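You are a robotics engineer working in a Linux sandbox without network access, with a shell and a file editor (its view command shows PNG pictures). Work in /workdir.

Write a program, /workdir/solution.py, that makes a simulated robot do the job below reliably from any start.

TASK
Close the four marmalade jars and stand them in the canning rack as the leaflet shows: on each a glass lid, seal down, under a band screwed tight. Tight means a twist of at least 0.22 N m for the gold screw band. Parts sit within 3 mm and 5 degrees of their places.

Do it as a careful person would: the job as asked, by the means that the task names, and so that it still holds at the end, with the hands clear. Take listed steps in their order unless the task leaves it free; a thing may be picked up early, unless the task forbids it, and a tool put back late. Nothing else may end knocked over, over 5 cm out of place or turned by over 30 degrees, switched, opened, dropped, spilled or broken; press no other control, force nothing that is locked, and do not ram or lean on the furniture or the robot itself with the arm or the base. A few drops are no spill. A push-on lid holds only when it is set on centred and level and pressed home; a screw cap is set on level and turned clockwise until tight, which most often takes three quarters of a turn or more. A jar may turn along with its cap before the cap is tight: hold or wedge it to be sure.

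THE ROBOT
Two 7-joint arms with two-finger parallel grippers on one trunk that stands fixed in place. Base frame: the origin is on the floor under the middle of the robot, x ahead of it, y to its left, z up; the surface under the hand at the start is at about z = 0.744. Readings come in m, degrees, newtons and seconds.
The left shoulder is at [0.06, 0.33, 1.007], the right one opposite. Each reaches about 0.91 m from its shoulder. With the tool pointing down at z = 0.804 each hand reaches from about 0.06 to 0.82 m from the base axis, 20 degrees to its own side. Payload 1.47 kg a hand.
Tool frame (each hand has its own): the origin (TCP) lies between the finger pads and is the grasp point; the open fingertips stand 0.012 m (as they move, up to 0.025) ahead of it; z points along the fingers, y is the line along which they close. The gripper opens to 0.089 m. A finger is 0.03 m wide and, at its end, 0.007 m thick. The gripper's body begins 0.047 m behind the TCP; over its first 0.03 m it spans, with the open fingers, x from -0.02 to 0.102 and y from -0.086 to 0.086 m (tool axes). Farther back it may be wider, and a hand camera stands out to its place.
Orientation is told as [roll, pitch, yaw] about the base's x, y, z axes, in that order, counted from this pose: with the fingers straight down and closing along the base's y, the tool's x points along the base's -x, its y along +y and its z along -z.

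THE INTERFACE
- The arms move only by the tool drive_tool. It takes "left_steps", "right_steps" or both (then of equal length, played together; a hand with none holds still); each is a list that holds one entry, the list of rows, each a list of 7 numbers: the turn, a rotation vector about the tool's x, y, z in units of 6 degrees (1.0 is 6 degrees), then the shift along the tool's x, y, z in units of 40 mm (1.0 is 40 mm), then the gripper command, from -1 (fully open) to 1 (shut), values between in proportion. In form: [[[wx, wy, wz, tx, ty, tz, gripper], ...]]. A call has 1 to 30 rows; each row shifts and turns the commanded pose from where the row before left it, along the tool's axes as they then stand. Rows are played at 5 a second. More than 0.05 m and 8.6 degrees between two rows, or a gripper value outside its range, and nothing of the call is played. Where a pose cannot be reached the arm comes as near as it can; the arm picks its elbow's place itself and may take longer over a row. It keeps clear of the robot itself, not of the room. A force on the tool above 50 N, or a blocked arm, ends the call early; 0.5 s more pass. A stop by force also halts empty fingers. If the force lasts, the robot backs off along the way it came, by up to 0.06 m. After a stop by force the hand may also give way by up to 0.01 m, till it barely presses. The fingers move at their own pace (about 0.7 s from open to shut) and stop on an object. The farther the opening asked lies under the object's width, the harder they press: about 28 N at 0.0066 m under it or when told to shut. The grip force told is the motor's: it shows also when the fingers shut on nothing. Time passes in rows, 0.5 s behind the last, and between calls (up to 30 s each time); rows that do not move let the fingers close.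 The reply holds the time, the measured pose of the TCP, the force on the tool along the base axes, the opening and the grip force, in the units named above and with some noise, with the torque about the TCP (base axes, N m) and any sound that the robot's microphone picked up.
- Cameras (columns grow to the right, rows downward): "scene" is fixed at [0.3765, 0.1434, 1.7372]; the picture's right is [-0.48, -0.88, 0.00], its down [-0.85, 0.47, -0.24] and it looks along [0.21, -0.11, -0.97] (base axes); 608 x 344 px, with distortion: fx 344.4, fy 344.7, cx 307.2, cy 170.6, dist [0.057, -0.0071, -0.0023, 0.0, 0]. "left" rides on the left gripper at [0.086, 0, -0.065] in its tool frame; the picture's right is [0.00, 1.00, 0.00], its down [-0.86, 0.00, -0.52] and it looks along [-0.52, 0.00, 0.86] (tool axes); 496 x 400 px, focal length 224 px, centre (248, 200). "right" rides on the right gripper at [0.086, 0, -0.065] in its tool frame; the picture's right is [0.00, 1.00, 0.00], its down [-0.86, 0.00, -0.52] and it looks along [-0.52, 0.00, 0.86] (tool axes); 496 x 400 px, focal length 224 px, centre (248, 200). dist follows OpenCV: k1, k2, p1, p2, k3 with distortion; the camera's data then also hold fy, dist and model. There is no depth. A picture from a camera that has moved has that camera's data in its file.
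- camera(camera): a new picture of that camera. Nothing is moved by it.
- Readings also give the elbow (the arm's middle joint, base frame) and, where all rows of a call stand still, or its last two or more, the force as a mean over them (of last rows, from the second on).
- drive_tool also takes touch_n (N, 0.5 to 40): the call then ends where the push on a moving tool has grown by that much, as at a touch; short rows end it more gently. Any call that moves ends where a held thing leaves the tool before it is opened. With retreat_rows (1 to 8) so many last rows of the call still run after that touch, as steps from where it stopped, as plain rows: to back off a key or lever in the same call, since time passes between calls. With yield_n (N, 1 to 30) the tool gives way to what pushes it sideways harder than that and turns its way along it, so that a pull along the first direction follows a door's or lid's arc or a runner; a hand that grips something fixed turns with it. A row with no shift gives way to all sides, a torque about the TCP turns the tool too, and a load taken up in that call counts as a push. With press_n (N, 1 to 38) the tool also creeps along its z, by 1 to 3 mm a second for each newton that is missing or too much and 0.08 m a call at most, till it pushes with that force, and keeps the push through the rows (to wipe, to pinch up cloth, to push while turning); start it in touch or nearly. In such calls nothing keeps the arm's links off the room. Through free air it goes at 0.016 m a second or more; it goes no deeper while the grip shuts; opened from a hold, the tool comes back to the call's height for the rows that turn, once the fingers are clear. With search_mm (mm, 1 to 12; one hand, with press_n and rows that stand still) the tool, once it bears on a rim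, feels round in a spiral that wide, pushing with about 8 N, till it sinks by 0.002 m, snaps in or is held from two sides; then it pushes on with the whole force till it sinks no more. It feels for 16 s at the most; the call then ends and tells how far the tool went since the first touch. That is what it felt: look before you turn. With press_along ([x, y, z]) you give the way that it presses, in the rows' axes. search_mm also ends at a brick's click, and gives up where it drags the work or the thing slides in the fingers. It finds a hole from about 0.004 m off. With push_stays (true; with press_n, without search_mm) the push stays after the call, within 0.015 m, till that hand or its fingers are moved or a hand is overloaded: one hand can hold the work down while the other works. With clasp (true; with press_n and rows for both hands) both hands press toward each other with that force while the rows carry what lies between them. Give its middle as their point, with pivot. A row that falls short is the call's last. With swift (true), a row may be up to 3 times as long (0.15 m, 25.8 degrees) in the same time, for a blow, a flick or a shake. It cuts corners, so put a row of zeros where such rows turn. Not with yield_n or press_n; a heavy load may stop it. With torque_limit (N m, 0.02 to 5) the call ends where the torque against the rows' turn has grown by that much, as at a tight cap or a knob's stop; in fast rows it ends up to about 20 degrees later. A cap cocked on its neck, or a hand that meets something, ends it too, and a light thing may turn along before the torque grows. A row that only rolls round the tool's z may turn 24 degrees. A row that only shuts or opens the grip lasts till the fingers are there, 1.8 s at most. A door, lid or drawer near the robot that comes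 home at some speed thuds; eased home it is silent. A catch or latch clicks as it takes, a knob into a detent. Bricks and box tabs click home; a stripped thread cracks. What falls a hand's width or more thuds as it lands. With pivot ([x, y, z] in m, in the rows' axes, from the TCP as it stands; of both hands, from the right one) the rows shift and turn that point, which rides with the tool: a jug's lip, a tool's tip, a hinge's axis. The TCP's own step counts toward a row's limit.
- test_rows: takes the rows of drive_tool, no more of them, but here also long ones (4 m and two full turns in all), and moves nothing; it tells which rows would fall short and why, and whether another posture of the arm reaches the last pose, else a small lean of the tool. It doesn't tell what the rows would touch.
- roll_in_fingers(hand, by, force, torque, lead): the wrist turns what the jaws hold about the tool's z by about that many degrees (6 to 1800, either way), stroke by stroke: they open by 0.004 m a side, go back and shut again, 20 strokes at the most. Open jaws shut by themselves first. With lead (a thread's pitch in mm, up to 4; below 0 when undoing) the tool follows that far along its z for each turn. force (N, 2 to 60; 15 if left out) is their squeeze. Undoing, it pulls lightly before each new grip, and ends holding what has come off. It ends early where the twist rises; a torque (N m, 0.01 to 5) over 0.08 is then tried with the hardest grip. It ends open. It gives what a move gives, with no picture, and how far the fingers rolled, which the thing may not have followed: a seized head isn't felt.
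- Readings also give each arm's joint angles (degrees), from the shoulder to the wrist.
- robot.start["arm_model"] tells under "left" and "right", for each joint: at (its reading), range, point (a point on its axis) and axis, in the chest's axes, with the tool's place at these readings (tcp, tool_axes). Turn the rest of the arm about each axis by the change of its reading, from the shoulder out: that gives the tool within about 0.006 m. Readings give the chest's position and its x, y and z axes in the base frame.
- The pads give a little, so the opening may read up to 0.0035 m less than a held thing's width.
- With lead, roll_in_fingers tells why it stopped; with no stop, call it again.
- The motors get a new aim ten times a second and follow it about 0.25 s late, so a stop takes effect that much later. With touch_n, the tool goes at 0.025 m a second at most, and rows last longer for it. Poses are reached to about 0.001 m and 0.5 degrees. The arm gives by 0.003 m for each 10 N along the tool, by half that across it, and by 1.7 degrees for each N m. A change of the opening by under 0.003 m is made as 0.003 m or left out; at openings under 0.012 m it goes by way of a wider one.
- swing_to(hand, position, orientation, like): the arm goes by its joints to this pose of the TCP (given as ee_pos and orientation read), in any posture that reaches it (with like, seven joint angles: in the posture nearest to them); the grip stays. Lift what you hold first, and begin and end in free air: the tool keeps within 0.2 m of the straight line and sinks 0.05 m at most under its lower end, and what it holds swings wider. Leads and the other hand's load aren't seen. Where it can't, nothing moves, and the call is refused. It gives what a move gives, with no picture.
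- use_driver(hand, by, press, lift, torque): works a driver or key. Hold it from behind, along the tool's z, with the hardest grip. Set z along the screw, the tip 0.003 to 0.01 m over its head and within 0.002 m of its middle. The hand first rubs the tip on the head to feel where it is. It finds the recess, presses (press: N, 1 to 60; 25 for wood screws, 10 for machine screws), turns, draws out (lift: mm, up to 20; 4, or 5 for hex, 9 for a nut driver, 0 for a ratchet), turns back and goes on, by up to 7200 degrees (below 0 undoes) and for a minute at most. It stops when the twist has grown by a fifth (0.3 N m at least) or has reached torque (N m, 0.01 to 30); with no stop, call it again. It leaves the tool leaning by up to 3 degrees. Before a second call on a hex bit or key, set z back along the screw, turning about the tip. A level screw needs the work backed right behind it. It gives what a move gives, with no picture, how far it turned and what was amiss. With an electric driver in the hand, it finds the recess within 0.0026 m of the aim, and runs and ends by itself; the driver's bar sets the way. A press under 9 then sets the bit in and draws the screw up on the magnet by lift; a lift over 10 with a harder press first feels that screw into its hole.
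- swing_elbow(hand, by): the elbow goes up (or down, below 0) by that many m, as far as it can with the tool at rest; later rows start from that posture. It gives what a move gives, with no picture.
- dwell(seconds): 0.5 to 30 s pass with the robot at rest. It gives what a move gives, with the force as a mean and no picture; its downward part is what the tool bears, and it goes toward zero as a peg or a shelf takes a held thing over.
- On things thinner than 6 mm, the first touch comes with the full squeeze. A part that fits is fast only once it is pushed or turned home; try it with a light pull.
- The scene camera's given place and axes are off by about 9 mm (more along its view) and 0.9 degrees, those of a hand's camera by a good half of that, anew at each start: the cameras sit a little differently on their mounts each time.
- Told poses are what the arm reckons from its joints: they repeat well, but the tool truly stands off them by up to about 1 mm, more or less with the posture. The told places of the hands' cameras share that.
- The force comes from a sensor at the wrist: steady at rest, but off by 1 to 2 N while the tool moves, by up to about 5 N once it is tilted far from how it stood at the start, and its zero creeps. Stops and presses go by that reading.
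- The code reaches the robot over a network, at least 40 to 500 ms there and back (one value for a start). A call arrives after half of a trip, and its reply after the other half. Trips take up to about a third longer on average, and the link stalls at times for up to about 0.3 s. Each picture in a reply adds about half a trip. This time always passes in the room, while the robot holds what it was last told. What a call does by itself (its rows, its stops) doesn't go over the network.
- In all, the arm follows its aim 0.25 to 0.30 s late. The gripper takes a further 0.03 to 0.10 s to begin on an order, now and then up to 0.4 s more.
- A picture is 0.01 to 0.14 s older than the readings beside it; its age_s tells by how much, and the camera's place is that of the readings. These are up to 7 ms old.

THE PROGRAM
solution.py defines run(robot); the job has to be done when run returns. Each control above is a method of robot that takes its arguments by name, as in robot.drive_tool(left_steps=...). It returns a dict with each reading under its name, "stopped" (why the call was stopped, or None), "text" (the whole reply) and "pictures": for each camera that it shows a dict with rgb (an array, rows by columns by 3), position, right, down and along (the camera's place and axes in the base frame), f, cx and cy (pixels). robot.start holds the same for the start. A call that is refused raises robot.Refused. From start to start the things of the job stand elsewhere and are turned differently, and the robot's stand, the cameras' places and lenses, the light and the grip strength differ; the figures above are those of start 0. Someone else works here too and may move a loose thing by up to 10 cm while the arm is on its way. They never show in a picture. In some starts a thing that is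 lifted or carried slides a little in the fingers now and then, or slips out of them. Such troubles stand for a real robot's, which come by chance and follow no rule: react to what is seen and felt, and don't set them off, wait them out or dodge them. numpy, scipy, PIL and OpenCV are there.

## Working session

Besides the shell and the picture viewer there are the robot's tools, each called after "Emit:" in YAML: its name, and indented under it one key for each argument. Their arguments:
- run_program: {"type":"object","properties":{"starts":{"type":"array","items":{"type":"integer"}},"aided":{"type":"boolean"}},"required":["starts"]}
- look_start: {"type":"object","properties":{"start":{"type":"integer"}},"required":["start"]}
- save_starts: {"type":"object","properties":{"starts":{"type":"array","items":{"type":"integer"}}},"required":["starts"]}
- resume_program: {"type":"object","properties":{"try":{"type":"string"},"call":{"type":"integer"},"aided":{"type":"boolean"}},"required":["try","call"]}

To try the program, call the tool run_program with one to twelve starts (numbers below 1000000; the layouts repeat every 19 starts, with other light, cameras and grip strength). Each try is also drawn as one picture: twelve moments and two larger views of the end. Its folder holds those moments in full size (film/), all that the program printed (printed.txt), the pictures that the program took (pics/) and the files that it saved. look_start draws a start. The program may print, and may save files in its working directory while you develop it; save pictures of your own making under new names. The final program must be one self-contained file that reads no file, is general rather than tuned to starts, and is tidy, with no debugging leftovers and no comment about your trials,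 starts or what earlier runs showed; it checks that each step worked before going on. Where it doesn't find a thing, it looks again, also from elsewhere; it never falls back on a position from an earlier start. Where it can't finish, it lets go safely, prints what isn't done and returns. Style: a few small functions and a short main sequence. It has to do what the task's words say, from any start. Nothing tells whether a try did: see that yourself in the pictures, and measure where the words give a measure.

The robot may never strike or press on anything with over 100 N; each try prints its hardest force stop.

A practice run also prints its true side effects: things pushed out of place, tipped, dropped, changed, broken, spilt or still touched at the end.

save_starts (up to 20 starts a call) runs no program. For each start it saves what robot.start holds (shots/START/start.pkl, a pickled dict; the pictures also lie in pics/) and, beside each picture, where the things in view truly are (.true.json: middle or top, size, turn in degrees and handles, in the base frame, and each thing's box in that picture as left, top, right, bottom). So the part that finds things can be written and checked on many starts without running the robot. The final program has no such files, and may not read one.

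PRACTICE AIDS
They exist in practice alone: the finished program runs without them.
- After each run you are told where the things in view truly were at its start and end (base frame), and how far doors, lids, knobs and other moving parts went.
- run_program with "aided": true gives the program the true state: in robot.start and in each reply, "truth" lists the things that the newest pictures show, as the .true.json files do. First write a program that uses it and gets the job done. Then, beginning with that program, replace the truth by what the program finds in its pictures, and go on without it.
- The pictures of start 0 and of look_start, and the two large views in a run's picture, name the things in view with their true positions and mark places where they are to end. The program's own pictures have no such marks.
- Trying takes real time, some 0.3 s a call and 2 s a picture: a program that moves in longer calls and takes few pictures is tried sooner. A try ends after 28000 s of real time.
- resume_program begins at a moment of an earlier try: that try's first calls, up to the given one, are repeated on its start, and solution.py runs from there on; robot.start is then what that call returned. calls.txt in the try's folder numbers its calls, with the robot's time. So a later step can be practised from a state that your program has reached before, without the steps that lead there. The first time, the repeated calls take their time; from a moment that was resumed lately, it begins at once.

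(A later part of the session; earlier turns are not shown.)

View /workdir/runs/038_start200/film.png

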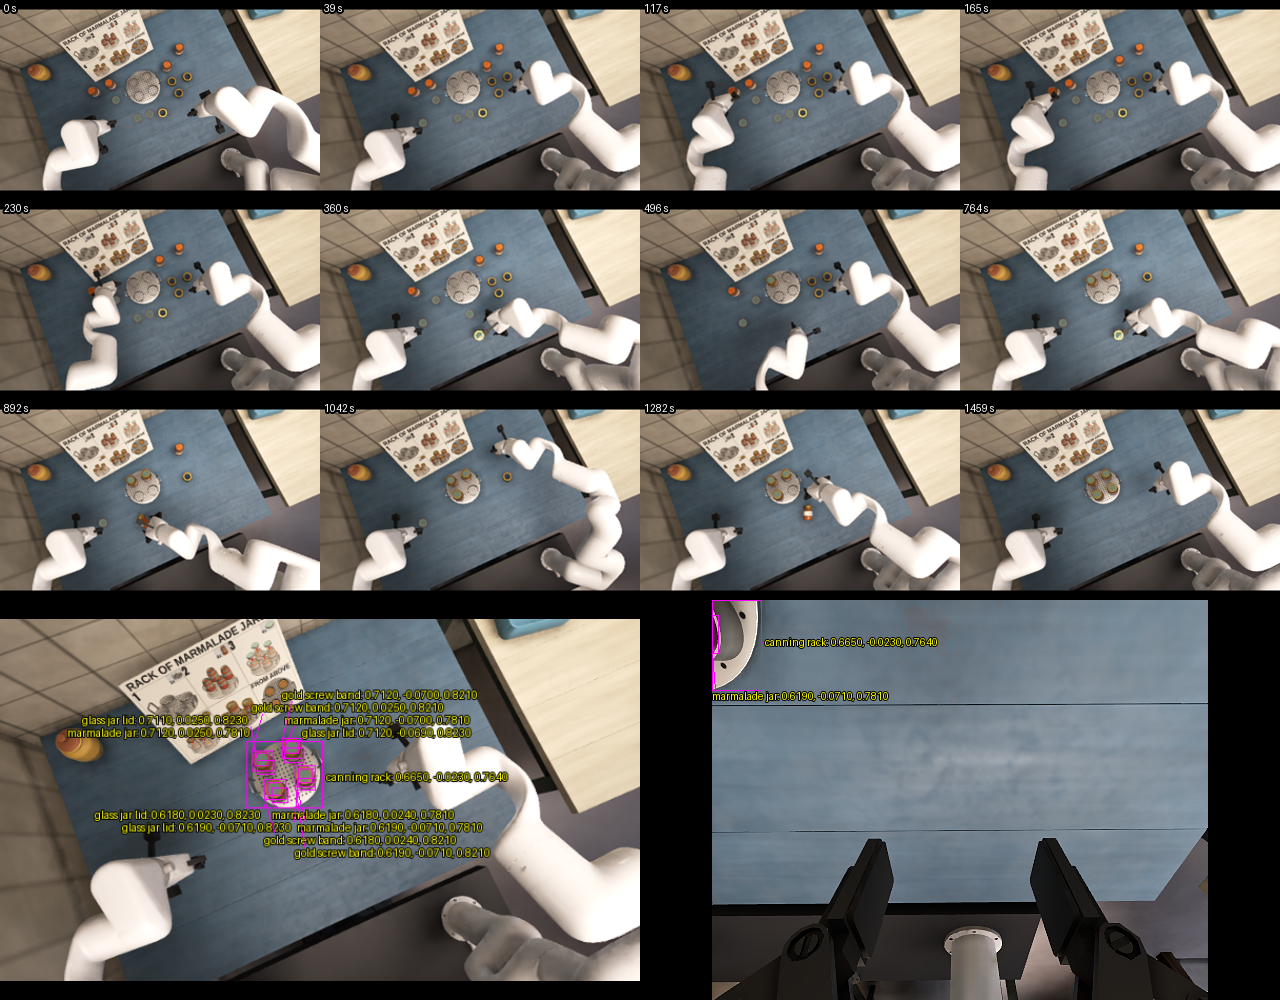

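```bash
cd /workdir && grep -vE "s (drive_tool|camera|swing_to)$" runs/038_start206/calls.txt | head -5; grep -B2 -A5 -i "refus" runs/038_start206/calls.txt | head -12; cmp solution.py runs/038_start209/solution.py && echo same
```

```text
same
```

Emit:
run_program:
  starts: [210,211,212,213,214,215,216,217,218]

```text
start 210: the program ran to its end; ended at 866 s after 530 calls; force stops 0; side effects: none; picture: runs/039_start210/film.png
truly, at the start (base frame, m): canning rack middle [0.709, -0.073, 0.77], turned -99.0 degrees; marmalade jar middle [0.892, 0.177, 0.783], turned -118.0 degrees; glass jar lid middle [0.516, -0.003, 0.75], turned -103.0 degrees; marmalade jar middle [0.77, 0.107, 0.783], turned -125.0 degrees; glass jar lid middle [0.669, 0.104, 0.75], turned -114.0 degrees; marmalade jar middle [0.719, -0.259, 0.783], turned -89.0 degrees; glass jar lid middle [0.569, 0.07, 0.75], turned -85.0 degrees; marmalade jar middle [0.704, -0.354, 0.783], turned -87.0 degrees; glass jar lid middle [0.683, 0.235, 0.75], turned -64.0 degrees; gold screw band middle [0.501, -0.097, 0.754], turned -102.0 degrees; gold screw band middle [0.611, -0.228, 0.754], turned -107.0 degrees; gold screw band middle [0.59, -0.369, 0.754], turned -89.0 degrees; gold screw band middle [0.476, -0.181, 0.754], turned -85.0 degrees
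truly, at the end (base frame, m): canning rack middle [0.709, -0.073, 0.77], turned -99.0 degrees; marmalade jar middle [0.657, -0.112, 0.787], turned 70.0 degrees; glass jar lid middle [0.762, -0.034, 0.829], turned 129.0 degrees; marmalade jar middle [0.762, -0.035, 0.787], turned 75.0 degrees; glass jar lid middle [0.67, -0.019, 0.829], turned 122.0 degrees; marmalade jar middle [0.75, -0.126, 0.787], turned -167.0 degrees; glass jar lid middle [0.749, -0.126, 0.829], turned 125.0 degrees; marmalade jar middle [0.67, -0.02, 0.787], turned -167.0 degrees; glass jar lid middle [0.658, -0.112, 0.829], turned 152.0 degrees; gold screw band middle [0.762, -0.035, 0.826], turned 37.0 degrees; gold screw band middle [0.67, -0.02, 0.826], turned 41.0 degrees; gold screw band middle [0.657, -0.112, 0.826], turned 34.0 degrees; gold screw band middle [0.75, -0.126, 0.826], turned 33.0 degrees
All four jars are closed and stand in the rack.

start 211: the program ran to its end; ended at 923 s after 525 calls; force stops 0; side effects: none; picture: runs/039_start211/film.png
truly, at the start (base frame, m): canning rack middle [0.691, 0.004, 0.77], turned -89.0 degrees; marmalade jar middle [0.759, 0.308, 0.782], turned -135.0 degrees; glass jar lid middle [0.518, 0.033, 0.749], turned -74.0 degrees; marmalade jar middle [0.727, 0.181, 0.782], turned -93.0 degrees; glass jar lid middle [0.642, 0.19, 0.749], turned -56.0 degrees; marmalade jar middle [0.786, -0.173, 0.782], turned -58.0 degrees; glass jar lid middle [0.527, 0.118, 0.749], turned -94.0 degrees; marmalade jar middle [0.753, -0.31, 0.782], turned -83.0 degrees; glass jar lid middle [0.646, 0.313, 0.749], turned -63.0 degrees; gold screw band middle [0.481, -0.05, 0.753], turned -89.0 degrees; gold screw band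 middle [0.67, -0.171, 0.753], turned -79.0 degrees; gold screw band middle [0.601, -0.255, 0.753], turned -101.0 degrees; gold screw band middle [0.459, -0.131, 0.753], turned -100.0 degrees
truly, at the end (base frame, m): canning rack middle [0.691, 0.004, 0.77], turned -89.0 degrees; marmalade jar middle [0.646, -0.043, 0.786], turned 51.0 degrees; glass jar lid middle [0.739, -0.041, 0.828], turned 105.0 degrees; marmalade jar middle [0.738, 0.052, 0.786], turned 101.0 degrees; glass jar lid middle [0.644, 0.049, 0.828], turned -173.0 degrees; marmalade jar middle [0.739, -0.041, 0.786], turned -163.0 degrees; glass jar lid middle [0.738, 0.051, 0.828], turned 125.0 degrees; marmalade jar middle [0.643, 0.049, 0.786], turned -154.0 degrees; glass jar lid middle [0.646, -0.043, 0.828], turned 173.0 degrees; gold screw band middle [0.738, 0.052, 0.826], turned 44.0 degrees; gold screw band middle [0.646, -0.043, 0.826], turned 56.0 degrees; gold screw band middle [0.643, 0.049, 0.826], turned 47.0 degrees; gold screw band middle [0.739, -0.041, 0.826], turned 15.0 degrees
All four jars are closed and stand in the rack.

start 212: the program ran to its end; ended at 1034 s after 525 calls; force stops 0; side effects: none; picture: runs/039_start212/film.png
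truly, at the start (base frame, m): canning rack middle [0.683, -0.048, 0.762], turned -85.0 degrees; marmalade jar middle [0.779, 0.241, 0.775], turned -73.0 degrees; glass jar lid middle [0.516, -0.006, 0.742], turned -110.0 degrees; marmalade jar middle [0.691, 0.157, 0.775], turned -107.0 degrees; glass jar lid middle [0.566, 0.14, 0.742], turned -106.0 degrees; marmalade jar middle [0.699, -0.222, 0.775], turned -100.0 degrees; glass jar lid middle [0.401, -0.035, 0.742], turned -85.0 degrees; marmalade jar middle [0.712, -0.338, 0.775], turned -84.0 degrees; glass jar lid middle [0.599, 0.21, 0.742], turned -87.0 degrees; gold screw band middle [0.479, -0.086, 0.746], turned -81.0 degrees; gold screw band middle [0.577, -0.219, 0.746], turned -89.0 degrees; gold screw band middle [0.587, -0.3, 0.746], turned -111.0 degrees; gold screw band middle [0.473, -0.227, 0.746], turned -92.0 degrees
truly, at the end (base frame, m): canning rack middle [0.683, -0.048, 0.762], turned -85.0 degrees; marmalade jar middle [0.641, -0.098, 0.779], turned 112.0 degrees; glass jar lid middle [0.633, -0.004, 0.821], turned 85.0 degrees; marmalade jar middle [0.725, 0.004, 0.779], turned 95.0 degrees; glass jar lid middle [0.734, -0.088, 0.821], turned 116.0 degrees; marmalade jar middle [0.735, -0.089, 0.779], turned 154.0 degrees; glass jar lid middle [0.724, 0.004, 0.821], turned 143.0 degrees; marmalade jar middle [0.633, -0.004, 0.779], turned -163.0 degrees; glass jar lid middle [0.641, -0.098, 0.821], turned 135.0 degrees; gold screw band middle [0.725, 0.004, 0.819], turned 55.0 degrees; gold screw band middle [0.633, -0.004, 0.819], turned 43.0 degrees; gold screw band middle [0.641, -0.098, 0.819], turned 20.0 degrees; gold screw band middle [0.735, -0.089, 0.819], turned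 36.0 degrees
All four jars are closed and stand in the rack.

start 213: the program ran to its end; ended at 1146 s after 556 calls; force stops 0; side effects: none; picture: runs/039_start213/film.png
truly, at the start (base frame, m): canning rack middle [0.654, -0.016, 0.764], turned -92.0 degrees; marmalade jar middle [0.753, 0.262, 0.776], turned -125.0 degrees; glass jar lid middle [0.497, 0.009, 0.743], turned -72.0 degrees; marmalade jar middle [0.754, 0.175, 0.776], turned -86.0 degrees; glass jar lid middle [0.635, 0.148, 0.743], turned -90.0 degrees; marmalade jar middle [0.708, -0.214, 0.776], turned -91.0 degrees; glass jar lid middle [0.473, 0.113, 0.743], turned -111.0 degrees; marmalade jar middle [0.775, -0.339, 0.776], turned -49.0 degrees; glass jar lid middle [0.526, 0.235, 0.743], turned -117.0 degrees; gold screw band middle [0.451, -0.071, 0.747], turned -98.0 degrees; gold screw band middle [0.597, -0.202, 0.747], turned -85.0 degrees; gold screw band middle [0.617, -0.353, 0.747], turned -68.0 degrees; gold screw band middle [0.493, -0.186, 0.747], turned -66.0 degrees
truly, at the end (base frame, m): canning rack middle [0.654, -0.016, 0.764], turned -92.0 degrees; marmalade jar middle [0.609, 0.033, 0.78], turned 58.0 degrees; glass jar lid middle [0.605, -0.06, 0.822], turned 87.0 degrees; marmalade jar middle [0.699, -0.064, 0.78], turned 145.0 degrees; glass jar lid middle [0.609, 0.033, 0.822], turned 145.0 degrees; marmalade jar middle [0.702, 0.03, 0.78], turned -173.0 degrees; glass jar lid middle [0.703, 0.03, 0.822], turned 125.0 degrees; marmalade jar middle [0.605, -0.06, 0.78], turned -132.0 degrees; glass jar lid middle [0.699, -0.064, 0.822], turned 108.0 degrees; gold screw band middle [0.702, 0.03, 0.82], turned 44.0 degrees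; gold screw band middle [0.609, 0.033, 0.82], turned 56.0 degrees; gold screw band middle [0.605, -0.06, 0.82], turned 71.0 degrees; gold screw band middle [0.699, -0.064, 0.82], turned 67.0 degrees
close_next_jar: the lid slipped out of the fingers
All four jars are closed and stand in the rack.

start 214: the program ran to its end; ended at 1073 s after 572 calls; force stops 0; side effects: none; picture: runs/039_start214/film.png
truly, at the start (base frame, m): canning rack middle [0.674, -0.013, 0.759], turned -93.0 degrees; marmalade jar middle [0.799, 0.281, 0.772], turned -107.0 degrees; glass jar lid middle [0.512, 0.06, 0.739], turned -86.0 degrees; marmalade jar middle [0.741, 0.165, 0.772], turned -130.0 degrees; glass jar lid middle [0.617, 0.188, 0.739], turned -99.0 degrees; marmalade jar middle [0.699, -0.187, 0.772], turned -91.0 degrees; glass jar lid middle [0.43, 0.076, 0.739], turned -100.0 degrees; marmalade jar middle [0.775, -0.281, 0.772], turned -66.0 degrees; glass jar lid middle [0.505, 0.152, 0.739], turned -96.0 degrees; gold screw band middle [0.455, -0.045, 0.743], turned -108.0 degrees; gold screw band middle [0.607, -0.196, 0.743], turned -70.0 degrees; gold screw band middle [0.594, -0.311, 0.743], turned -105.0 degrees; gold screw band middle [0.522, -0.229, 0.743], turned -83.0 degrees
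truly, at the end (base frame, m): canning rack middle [0.674, -0.013, 0.759], turned -93.0 degrees; marmalade jar middle [0.626, -0.059, 0.776], turned 79.0 degrees; glass jar lid middle [0.629, 0.036, 0.818], turned 120.0 degrees; marmalade jar middle [0.718, -0.062, 0.776], turned 58.0 degrees; glass jar lid middle [0.626, -0.06, 0.818], turned 128.0 degrees; marmalade jar middle [0.723, 0.032, 0.776], turned 125.0 degrees; glass jar lid middle [0.723, 0.031, 0.818], turned 115.0 degrees; marmalade jar middle [0.629, 0.036, 0.776], turned -146.0 degrees; glass jar lid middle [0.718, -0.061, 0.818], turned 123.0 degrees; gold screw band middle [0.723, 0.032, 0.815], turned 21.0 degrees; gold screw band middle [0.629, 0.036, 0.815], turned 77.0 degrees; gold screw band middle [0.626, -0.059, 0.815], turned 30.0 degrees; gold screw band middle [0.718, -0.062, 0.815], turned 36.0 degrees
close_next_jar: the lid is not between the fingers
All four jars are closed and stand in the rack.

start 215: the program ran to its end; ended at 948 s after 526 calls; force stops 0; side effects: none; picture: runs/039_start215/film.png
truly, at the start (base frame, m): canning rack middle [0.71, -0.045, 0.765], turned -96.0 degrees; marmalade jar middle [0.757, 0.239, 0.777], turned -112.0 degrees; glass jar lid middle [0.546, 0.013, 0.744], turned -104.0 degrees; marmalade jar middle [0.781, 0.129, 0.777], turned -124.0 degrees; glass jar lid middle [0.7, 0.14, 0.744], turned -102.0 degrees; marmalade jar middle [0.722, -0.223, 0.777], turned -85.0 degrees; glass jar lid middle [0.563, 0.183, 0.744], turned -102.0 degrees; marmalade jar middle [0.696, -0.349, 0.777], turned -75.0 degrees; glass jar lid middle [0.634, 0.179, 0.744], turned -103.0 degrees; gold screw band middle [0.49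, -0.064, 0.748], turned -91.0 degrees; gold screw band middle [0.616, -0.219, 0.748], turned -109.0 degrees; gold screw band middle [0.597, -0.305, 0.748], turned -96.0 degrees; gold screw band middle [0.502, -0.21, 0.748], turned -96.0 degrees
truly, at the end (base frame, m): canning rack middle [0.71, -0.045, 0.765], turned -96.0 degrees; marmalade jar middle [0.668, 0.007, 0.781], turned 78.0 degrees; glass jar lid middle [0.761, -0.003, 0.823], turned 78.0 degrees; marmalade jar middle [0.752, -0.098, 0.781], turned 87.0 degrees; glass jar lid middle [0.752, -0.097, 0.823], turned 123.0 degrees; marmalade jar middle [0.762, -0.003, 0.781], turned 174.0 degrees; glass jar lid middle [0.667, 0.008, 0.823], turned 82.0 degrees; marmalade jar middle [0.66, -0.087, 0.781], turned -163.0 degrees; glass jar lid middle [0.66, -0.088, 0.823], turned 123.0 degrees; gold screw band middle [0.762, -0.003, 0.821], turned 41.0 degrees; gold screw band middle [0.668, 0.007, 0.821], turned 16.0 degrees; gold screw band middle [0.66, -0.087, 0.821], turned 37.0 degrees; gold screw band middle [0.752, -0.098, 0.821], turned 33.0 degrees
All four jars are closed and stand in the rack.

start 216: the program ran to its end; ended at 1045 s after 560 calls; force stops 0; side effects: none; picture: runs/039_start216/film.png
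truly, at the start (base frame, m): canning rack middle [0.697, -0.007, 0.757], turned -93.0 degrees; marmalade jar middle [0.858, 0.235, 0.77], turned -106.0 degrees; glass jar lid middle [0.515, 0.027, 0.737], turned -93.0 degrees; marmalade jar middle [0.745, 0.174, 0.77], turned -116.0 degrees; glass jar lid middle [0.632, 0.177, 0.737], turned -84.0 degrees; marmalade jar middle [0.765, -0.2, 0.77], turned -80.0 degrees; glass jar lid middle [0.538, 0.18, 0.737], turned -64.0 degrees; marmalade jar middle [0.793, -0.3, 0.77], turned -62.0 degrees; glass jar lid middle [0.749, 0.272, 0.737], turned -128.0 degrees; gold screw band middle [0.531, -0.051, 0.741], turned -82.0 degrees; gold screw band middle [0.668, -0.194, 0.741], turned -77.0 degrees; gold screw band middle [0.625, -0.307, 0.741], turned -114.0 degrees; gold screw band middle [0.567, -0.18, 0.741], turned -79.0 degrees
truly, at the end (base frame, m): canning rack middle [0.697, -0.007, 0.757], turned -93.0 degrees; marmalade jar middle [0.653, 0.043, 0.774], turned 113.0 degrees; glass jar lid middle [0.748, 0.039, 0.816], turned 112.0 degrees; marmalade jar middle [0.747, 0.038, 0.774], turned 85.0 degrees; glass jar lid middle [0.653, 0.043, 0.816], turned 172.0 degrees; marmalade jar middle [0.743, -0.055, 0.774], turned 178.0 degrees; glass jar lid middle [0.743, -0.056, 0.816], turned 161.0 degrees; marmalade jar middle [0.649, -0.051, 0.774], turned -148.0 degrees; glass jar lid middle [0.649, -0.052, 0.816], turned 100.0 degrees; gold screw band middle [0.743, -0.055, 0.814], turned -11.0 degrees; gold screw band middle [0.653, 0.043, 0.814], turned 76.0 degrees; gold screw band middle [0.649, -0.051, 0.814], turned 14.0 degrees; gold screw band middle [0.747, 0.038, 0.814], turned 62.0 degrees
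close_next_jar: the jar is not between the fingers
All four jars are closed and stand in the rack.

start 217: the program ran to its end; ended at 1053 s after 637 calls; force stops 0; side effects: none; picture: runs/039_start217/film.png
truly, at the start (base frame, m): canning rack middle [0.713, -0.091, 0.771], turned -83.0 degrees; marmalade jar middle [0.781, 0.169, 0.784], turned -72.0 degrees; glass jar lid middle [0.5, -0.064, 0.751], turned -67.0 degrees; marmalade jar middle [0.694, 0.103, 0.784], turned -96.0 degrees; glass jar lid middle [0.607, 0.064, 0.751], turned -87.0 degrees; marmalade jar middle [0.786, -0.271, 0.784], turned -69.0 degrees; glass jar lid middle [0.537, 0.027, 0.751], turned -97.0 degrees; marmalade jar middle [0.755, -0.423, 0.784], turned -83.0 degrees; glass jar lid middle [0.497, 0.13, 0.751], turned -104.0 degrees; gold screw band middle [0.543, -0.136, 0.755], turned -83.0 degrees; gold screw band middle [0.704, -0.272, 0.755], turned -79.0 degrees; gold screw band middle [0.628, -0.394, 0.755], turned -91.0 degrees; gold screw band middle [0.458, -0.183, 0.755], turned -95.0 degrees
truly, at the end (base frame, m): canning rack middle [0.713, -0.091, 0.771], turned -83.0 degrees; marmalade jar middle [0.764, -0.131, 0.788], turned 119.0 degrees; glass jar lid middle [0.752, -0.039, 0.83], turned 157.0 degrees; marmalade jar middle [0.752, -0.039, 0.788], turned 108.0 degrees; glass jar lid middle [0.672, -0.142, 0.83], turned 145.0 degrees; marmalade jar middle [0.661, -0.049, 0.788], turned -171.0 degrees; glass jar lid middle [0.765, -0.132, 0.83], turned 127.0 degrees; marmalade jar middle [0.672, -0.142, 0.788], turned -167.0 degrees; glass jar lid middle [0.661, -0.049, 0.83], turned 109.0 degrees; gold screw band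 middle [0.764, -0.131, 0.828], turned -3.0 degrees; gold screw band middle [0.661, -0.049, 0.828], turned 45.0 degrees; gold screw band middle [0.672, -0.142, 0.828], turned 31.0 degrees; gold screw band middle [0.752, -0.039, 0.828], turned 37.0 degrees
close_next_jar: it found no way there; nothing moved
close_next_jar: the jar is not where it was
All four jars are closed and stand in the rack.

start 218: the program ran to its end; ended at 893 s after 529 calls; force stops 0; side effects: none; picture: runs/039_start218/film.png
truly, at the start (base frame, m): canning rack middle [0.69, 0.023, 0.758], turned -96.0 degrees; marmalade jar middle [0.727, 0.338, 0.771], turned -80.0 degrees; glass jar lid middle [0.52, 0.077, 0.738], turned -103.0 degrees; marmalade jar middle [0.774, 0.225, 0.771], turned -125.0 degrees; glass jar lid middle [0.674, 0.193, 0.738], turned -85.0 degrees; marmalade jar middle [0.784, -0.17, 0.771], turned -83.0 degrees; glass jar lid middle [0.55, 0.241, 0.738], turned -121.0 degrees; marmalade jar middle [0.723, -0.268, 0.771], turned -104.0 degrees; glass jar lid middle [0.63, 0.29, 0.738], turned -94.0 degrees; gold screw band middle [0.515, -0.038, 0.742], turned -87.0 degrees; gold screw band middle [0.654, -0.156, 0.742], turned -110.0 degrees; gold screw band middle [0.623, -0.282, 0.742], turned -111.0 degrees; gold screw band middle [0.53, -0.165, 0.742], turned -117.0 degrees
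truly, at the end (base frame, m): canning rack middle [0.69, 0.023, 0.758], turned -96.0 degrees; marmalade jar middle [0.64, -0.019, 0.775], turned 101.0 degrees; glass jar lid middle [0.743, 0.065, 0.817], turned 95.0 degrees; marmalade jar middle [0.65, 0.074, 0.775], turned 73.0 degrees; glass jar lid middle [0.649, 0.073, 0.817], turned 148.0 degrees; marmalade jar middle [0.733, -0.029, 0.775], turned -177.0 degrees; glass jar lid middle [0.733, -0.029, 0.817], turned 110.0 degrees; marmalade jar middle [0.743, 0.065, 0.775], turned 166.0 degrees; glass jar lid middle [0.64, -0.02, 0.817], turned 136.0 degrees; gold screw band middle [0.733, -0.029, 0.815], turned 99.0 degrees; gold screw band middle [0.65, 0.074, 0.815], turned 34.0 degrees; gold screw band middle [0.64, -0.019, 0.815], turned 18.0 degrees; gold screw band middle [0.743, 0.065, 0.815], turned 18.0 degrees
All four jars are closed and stand in the rack.
```

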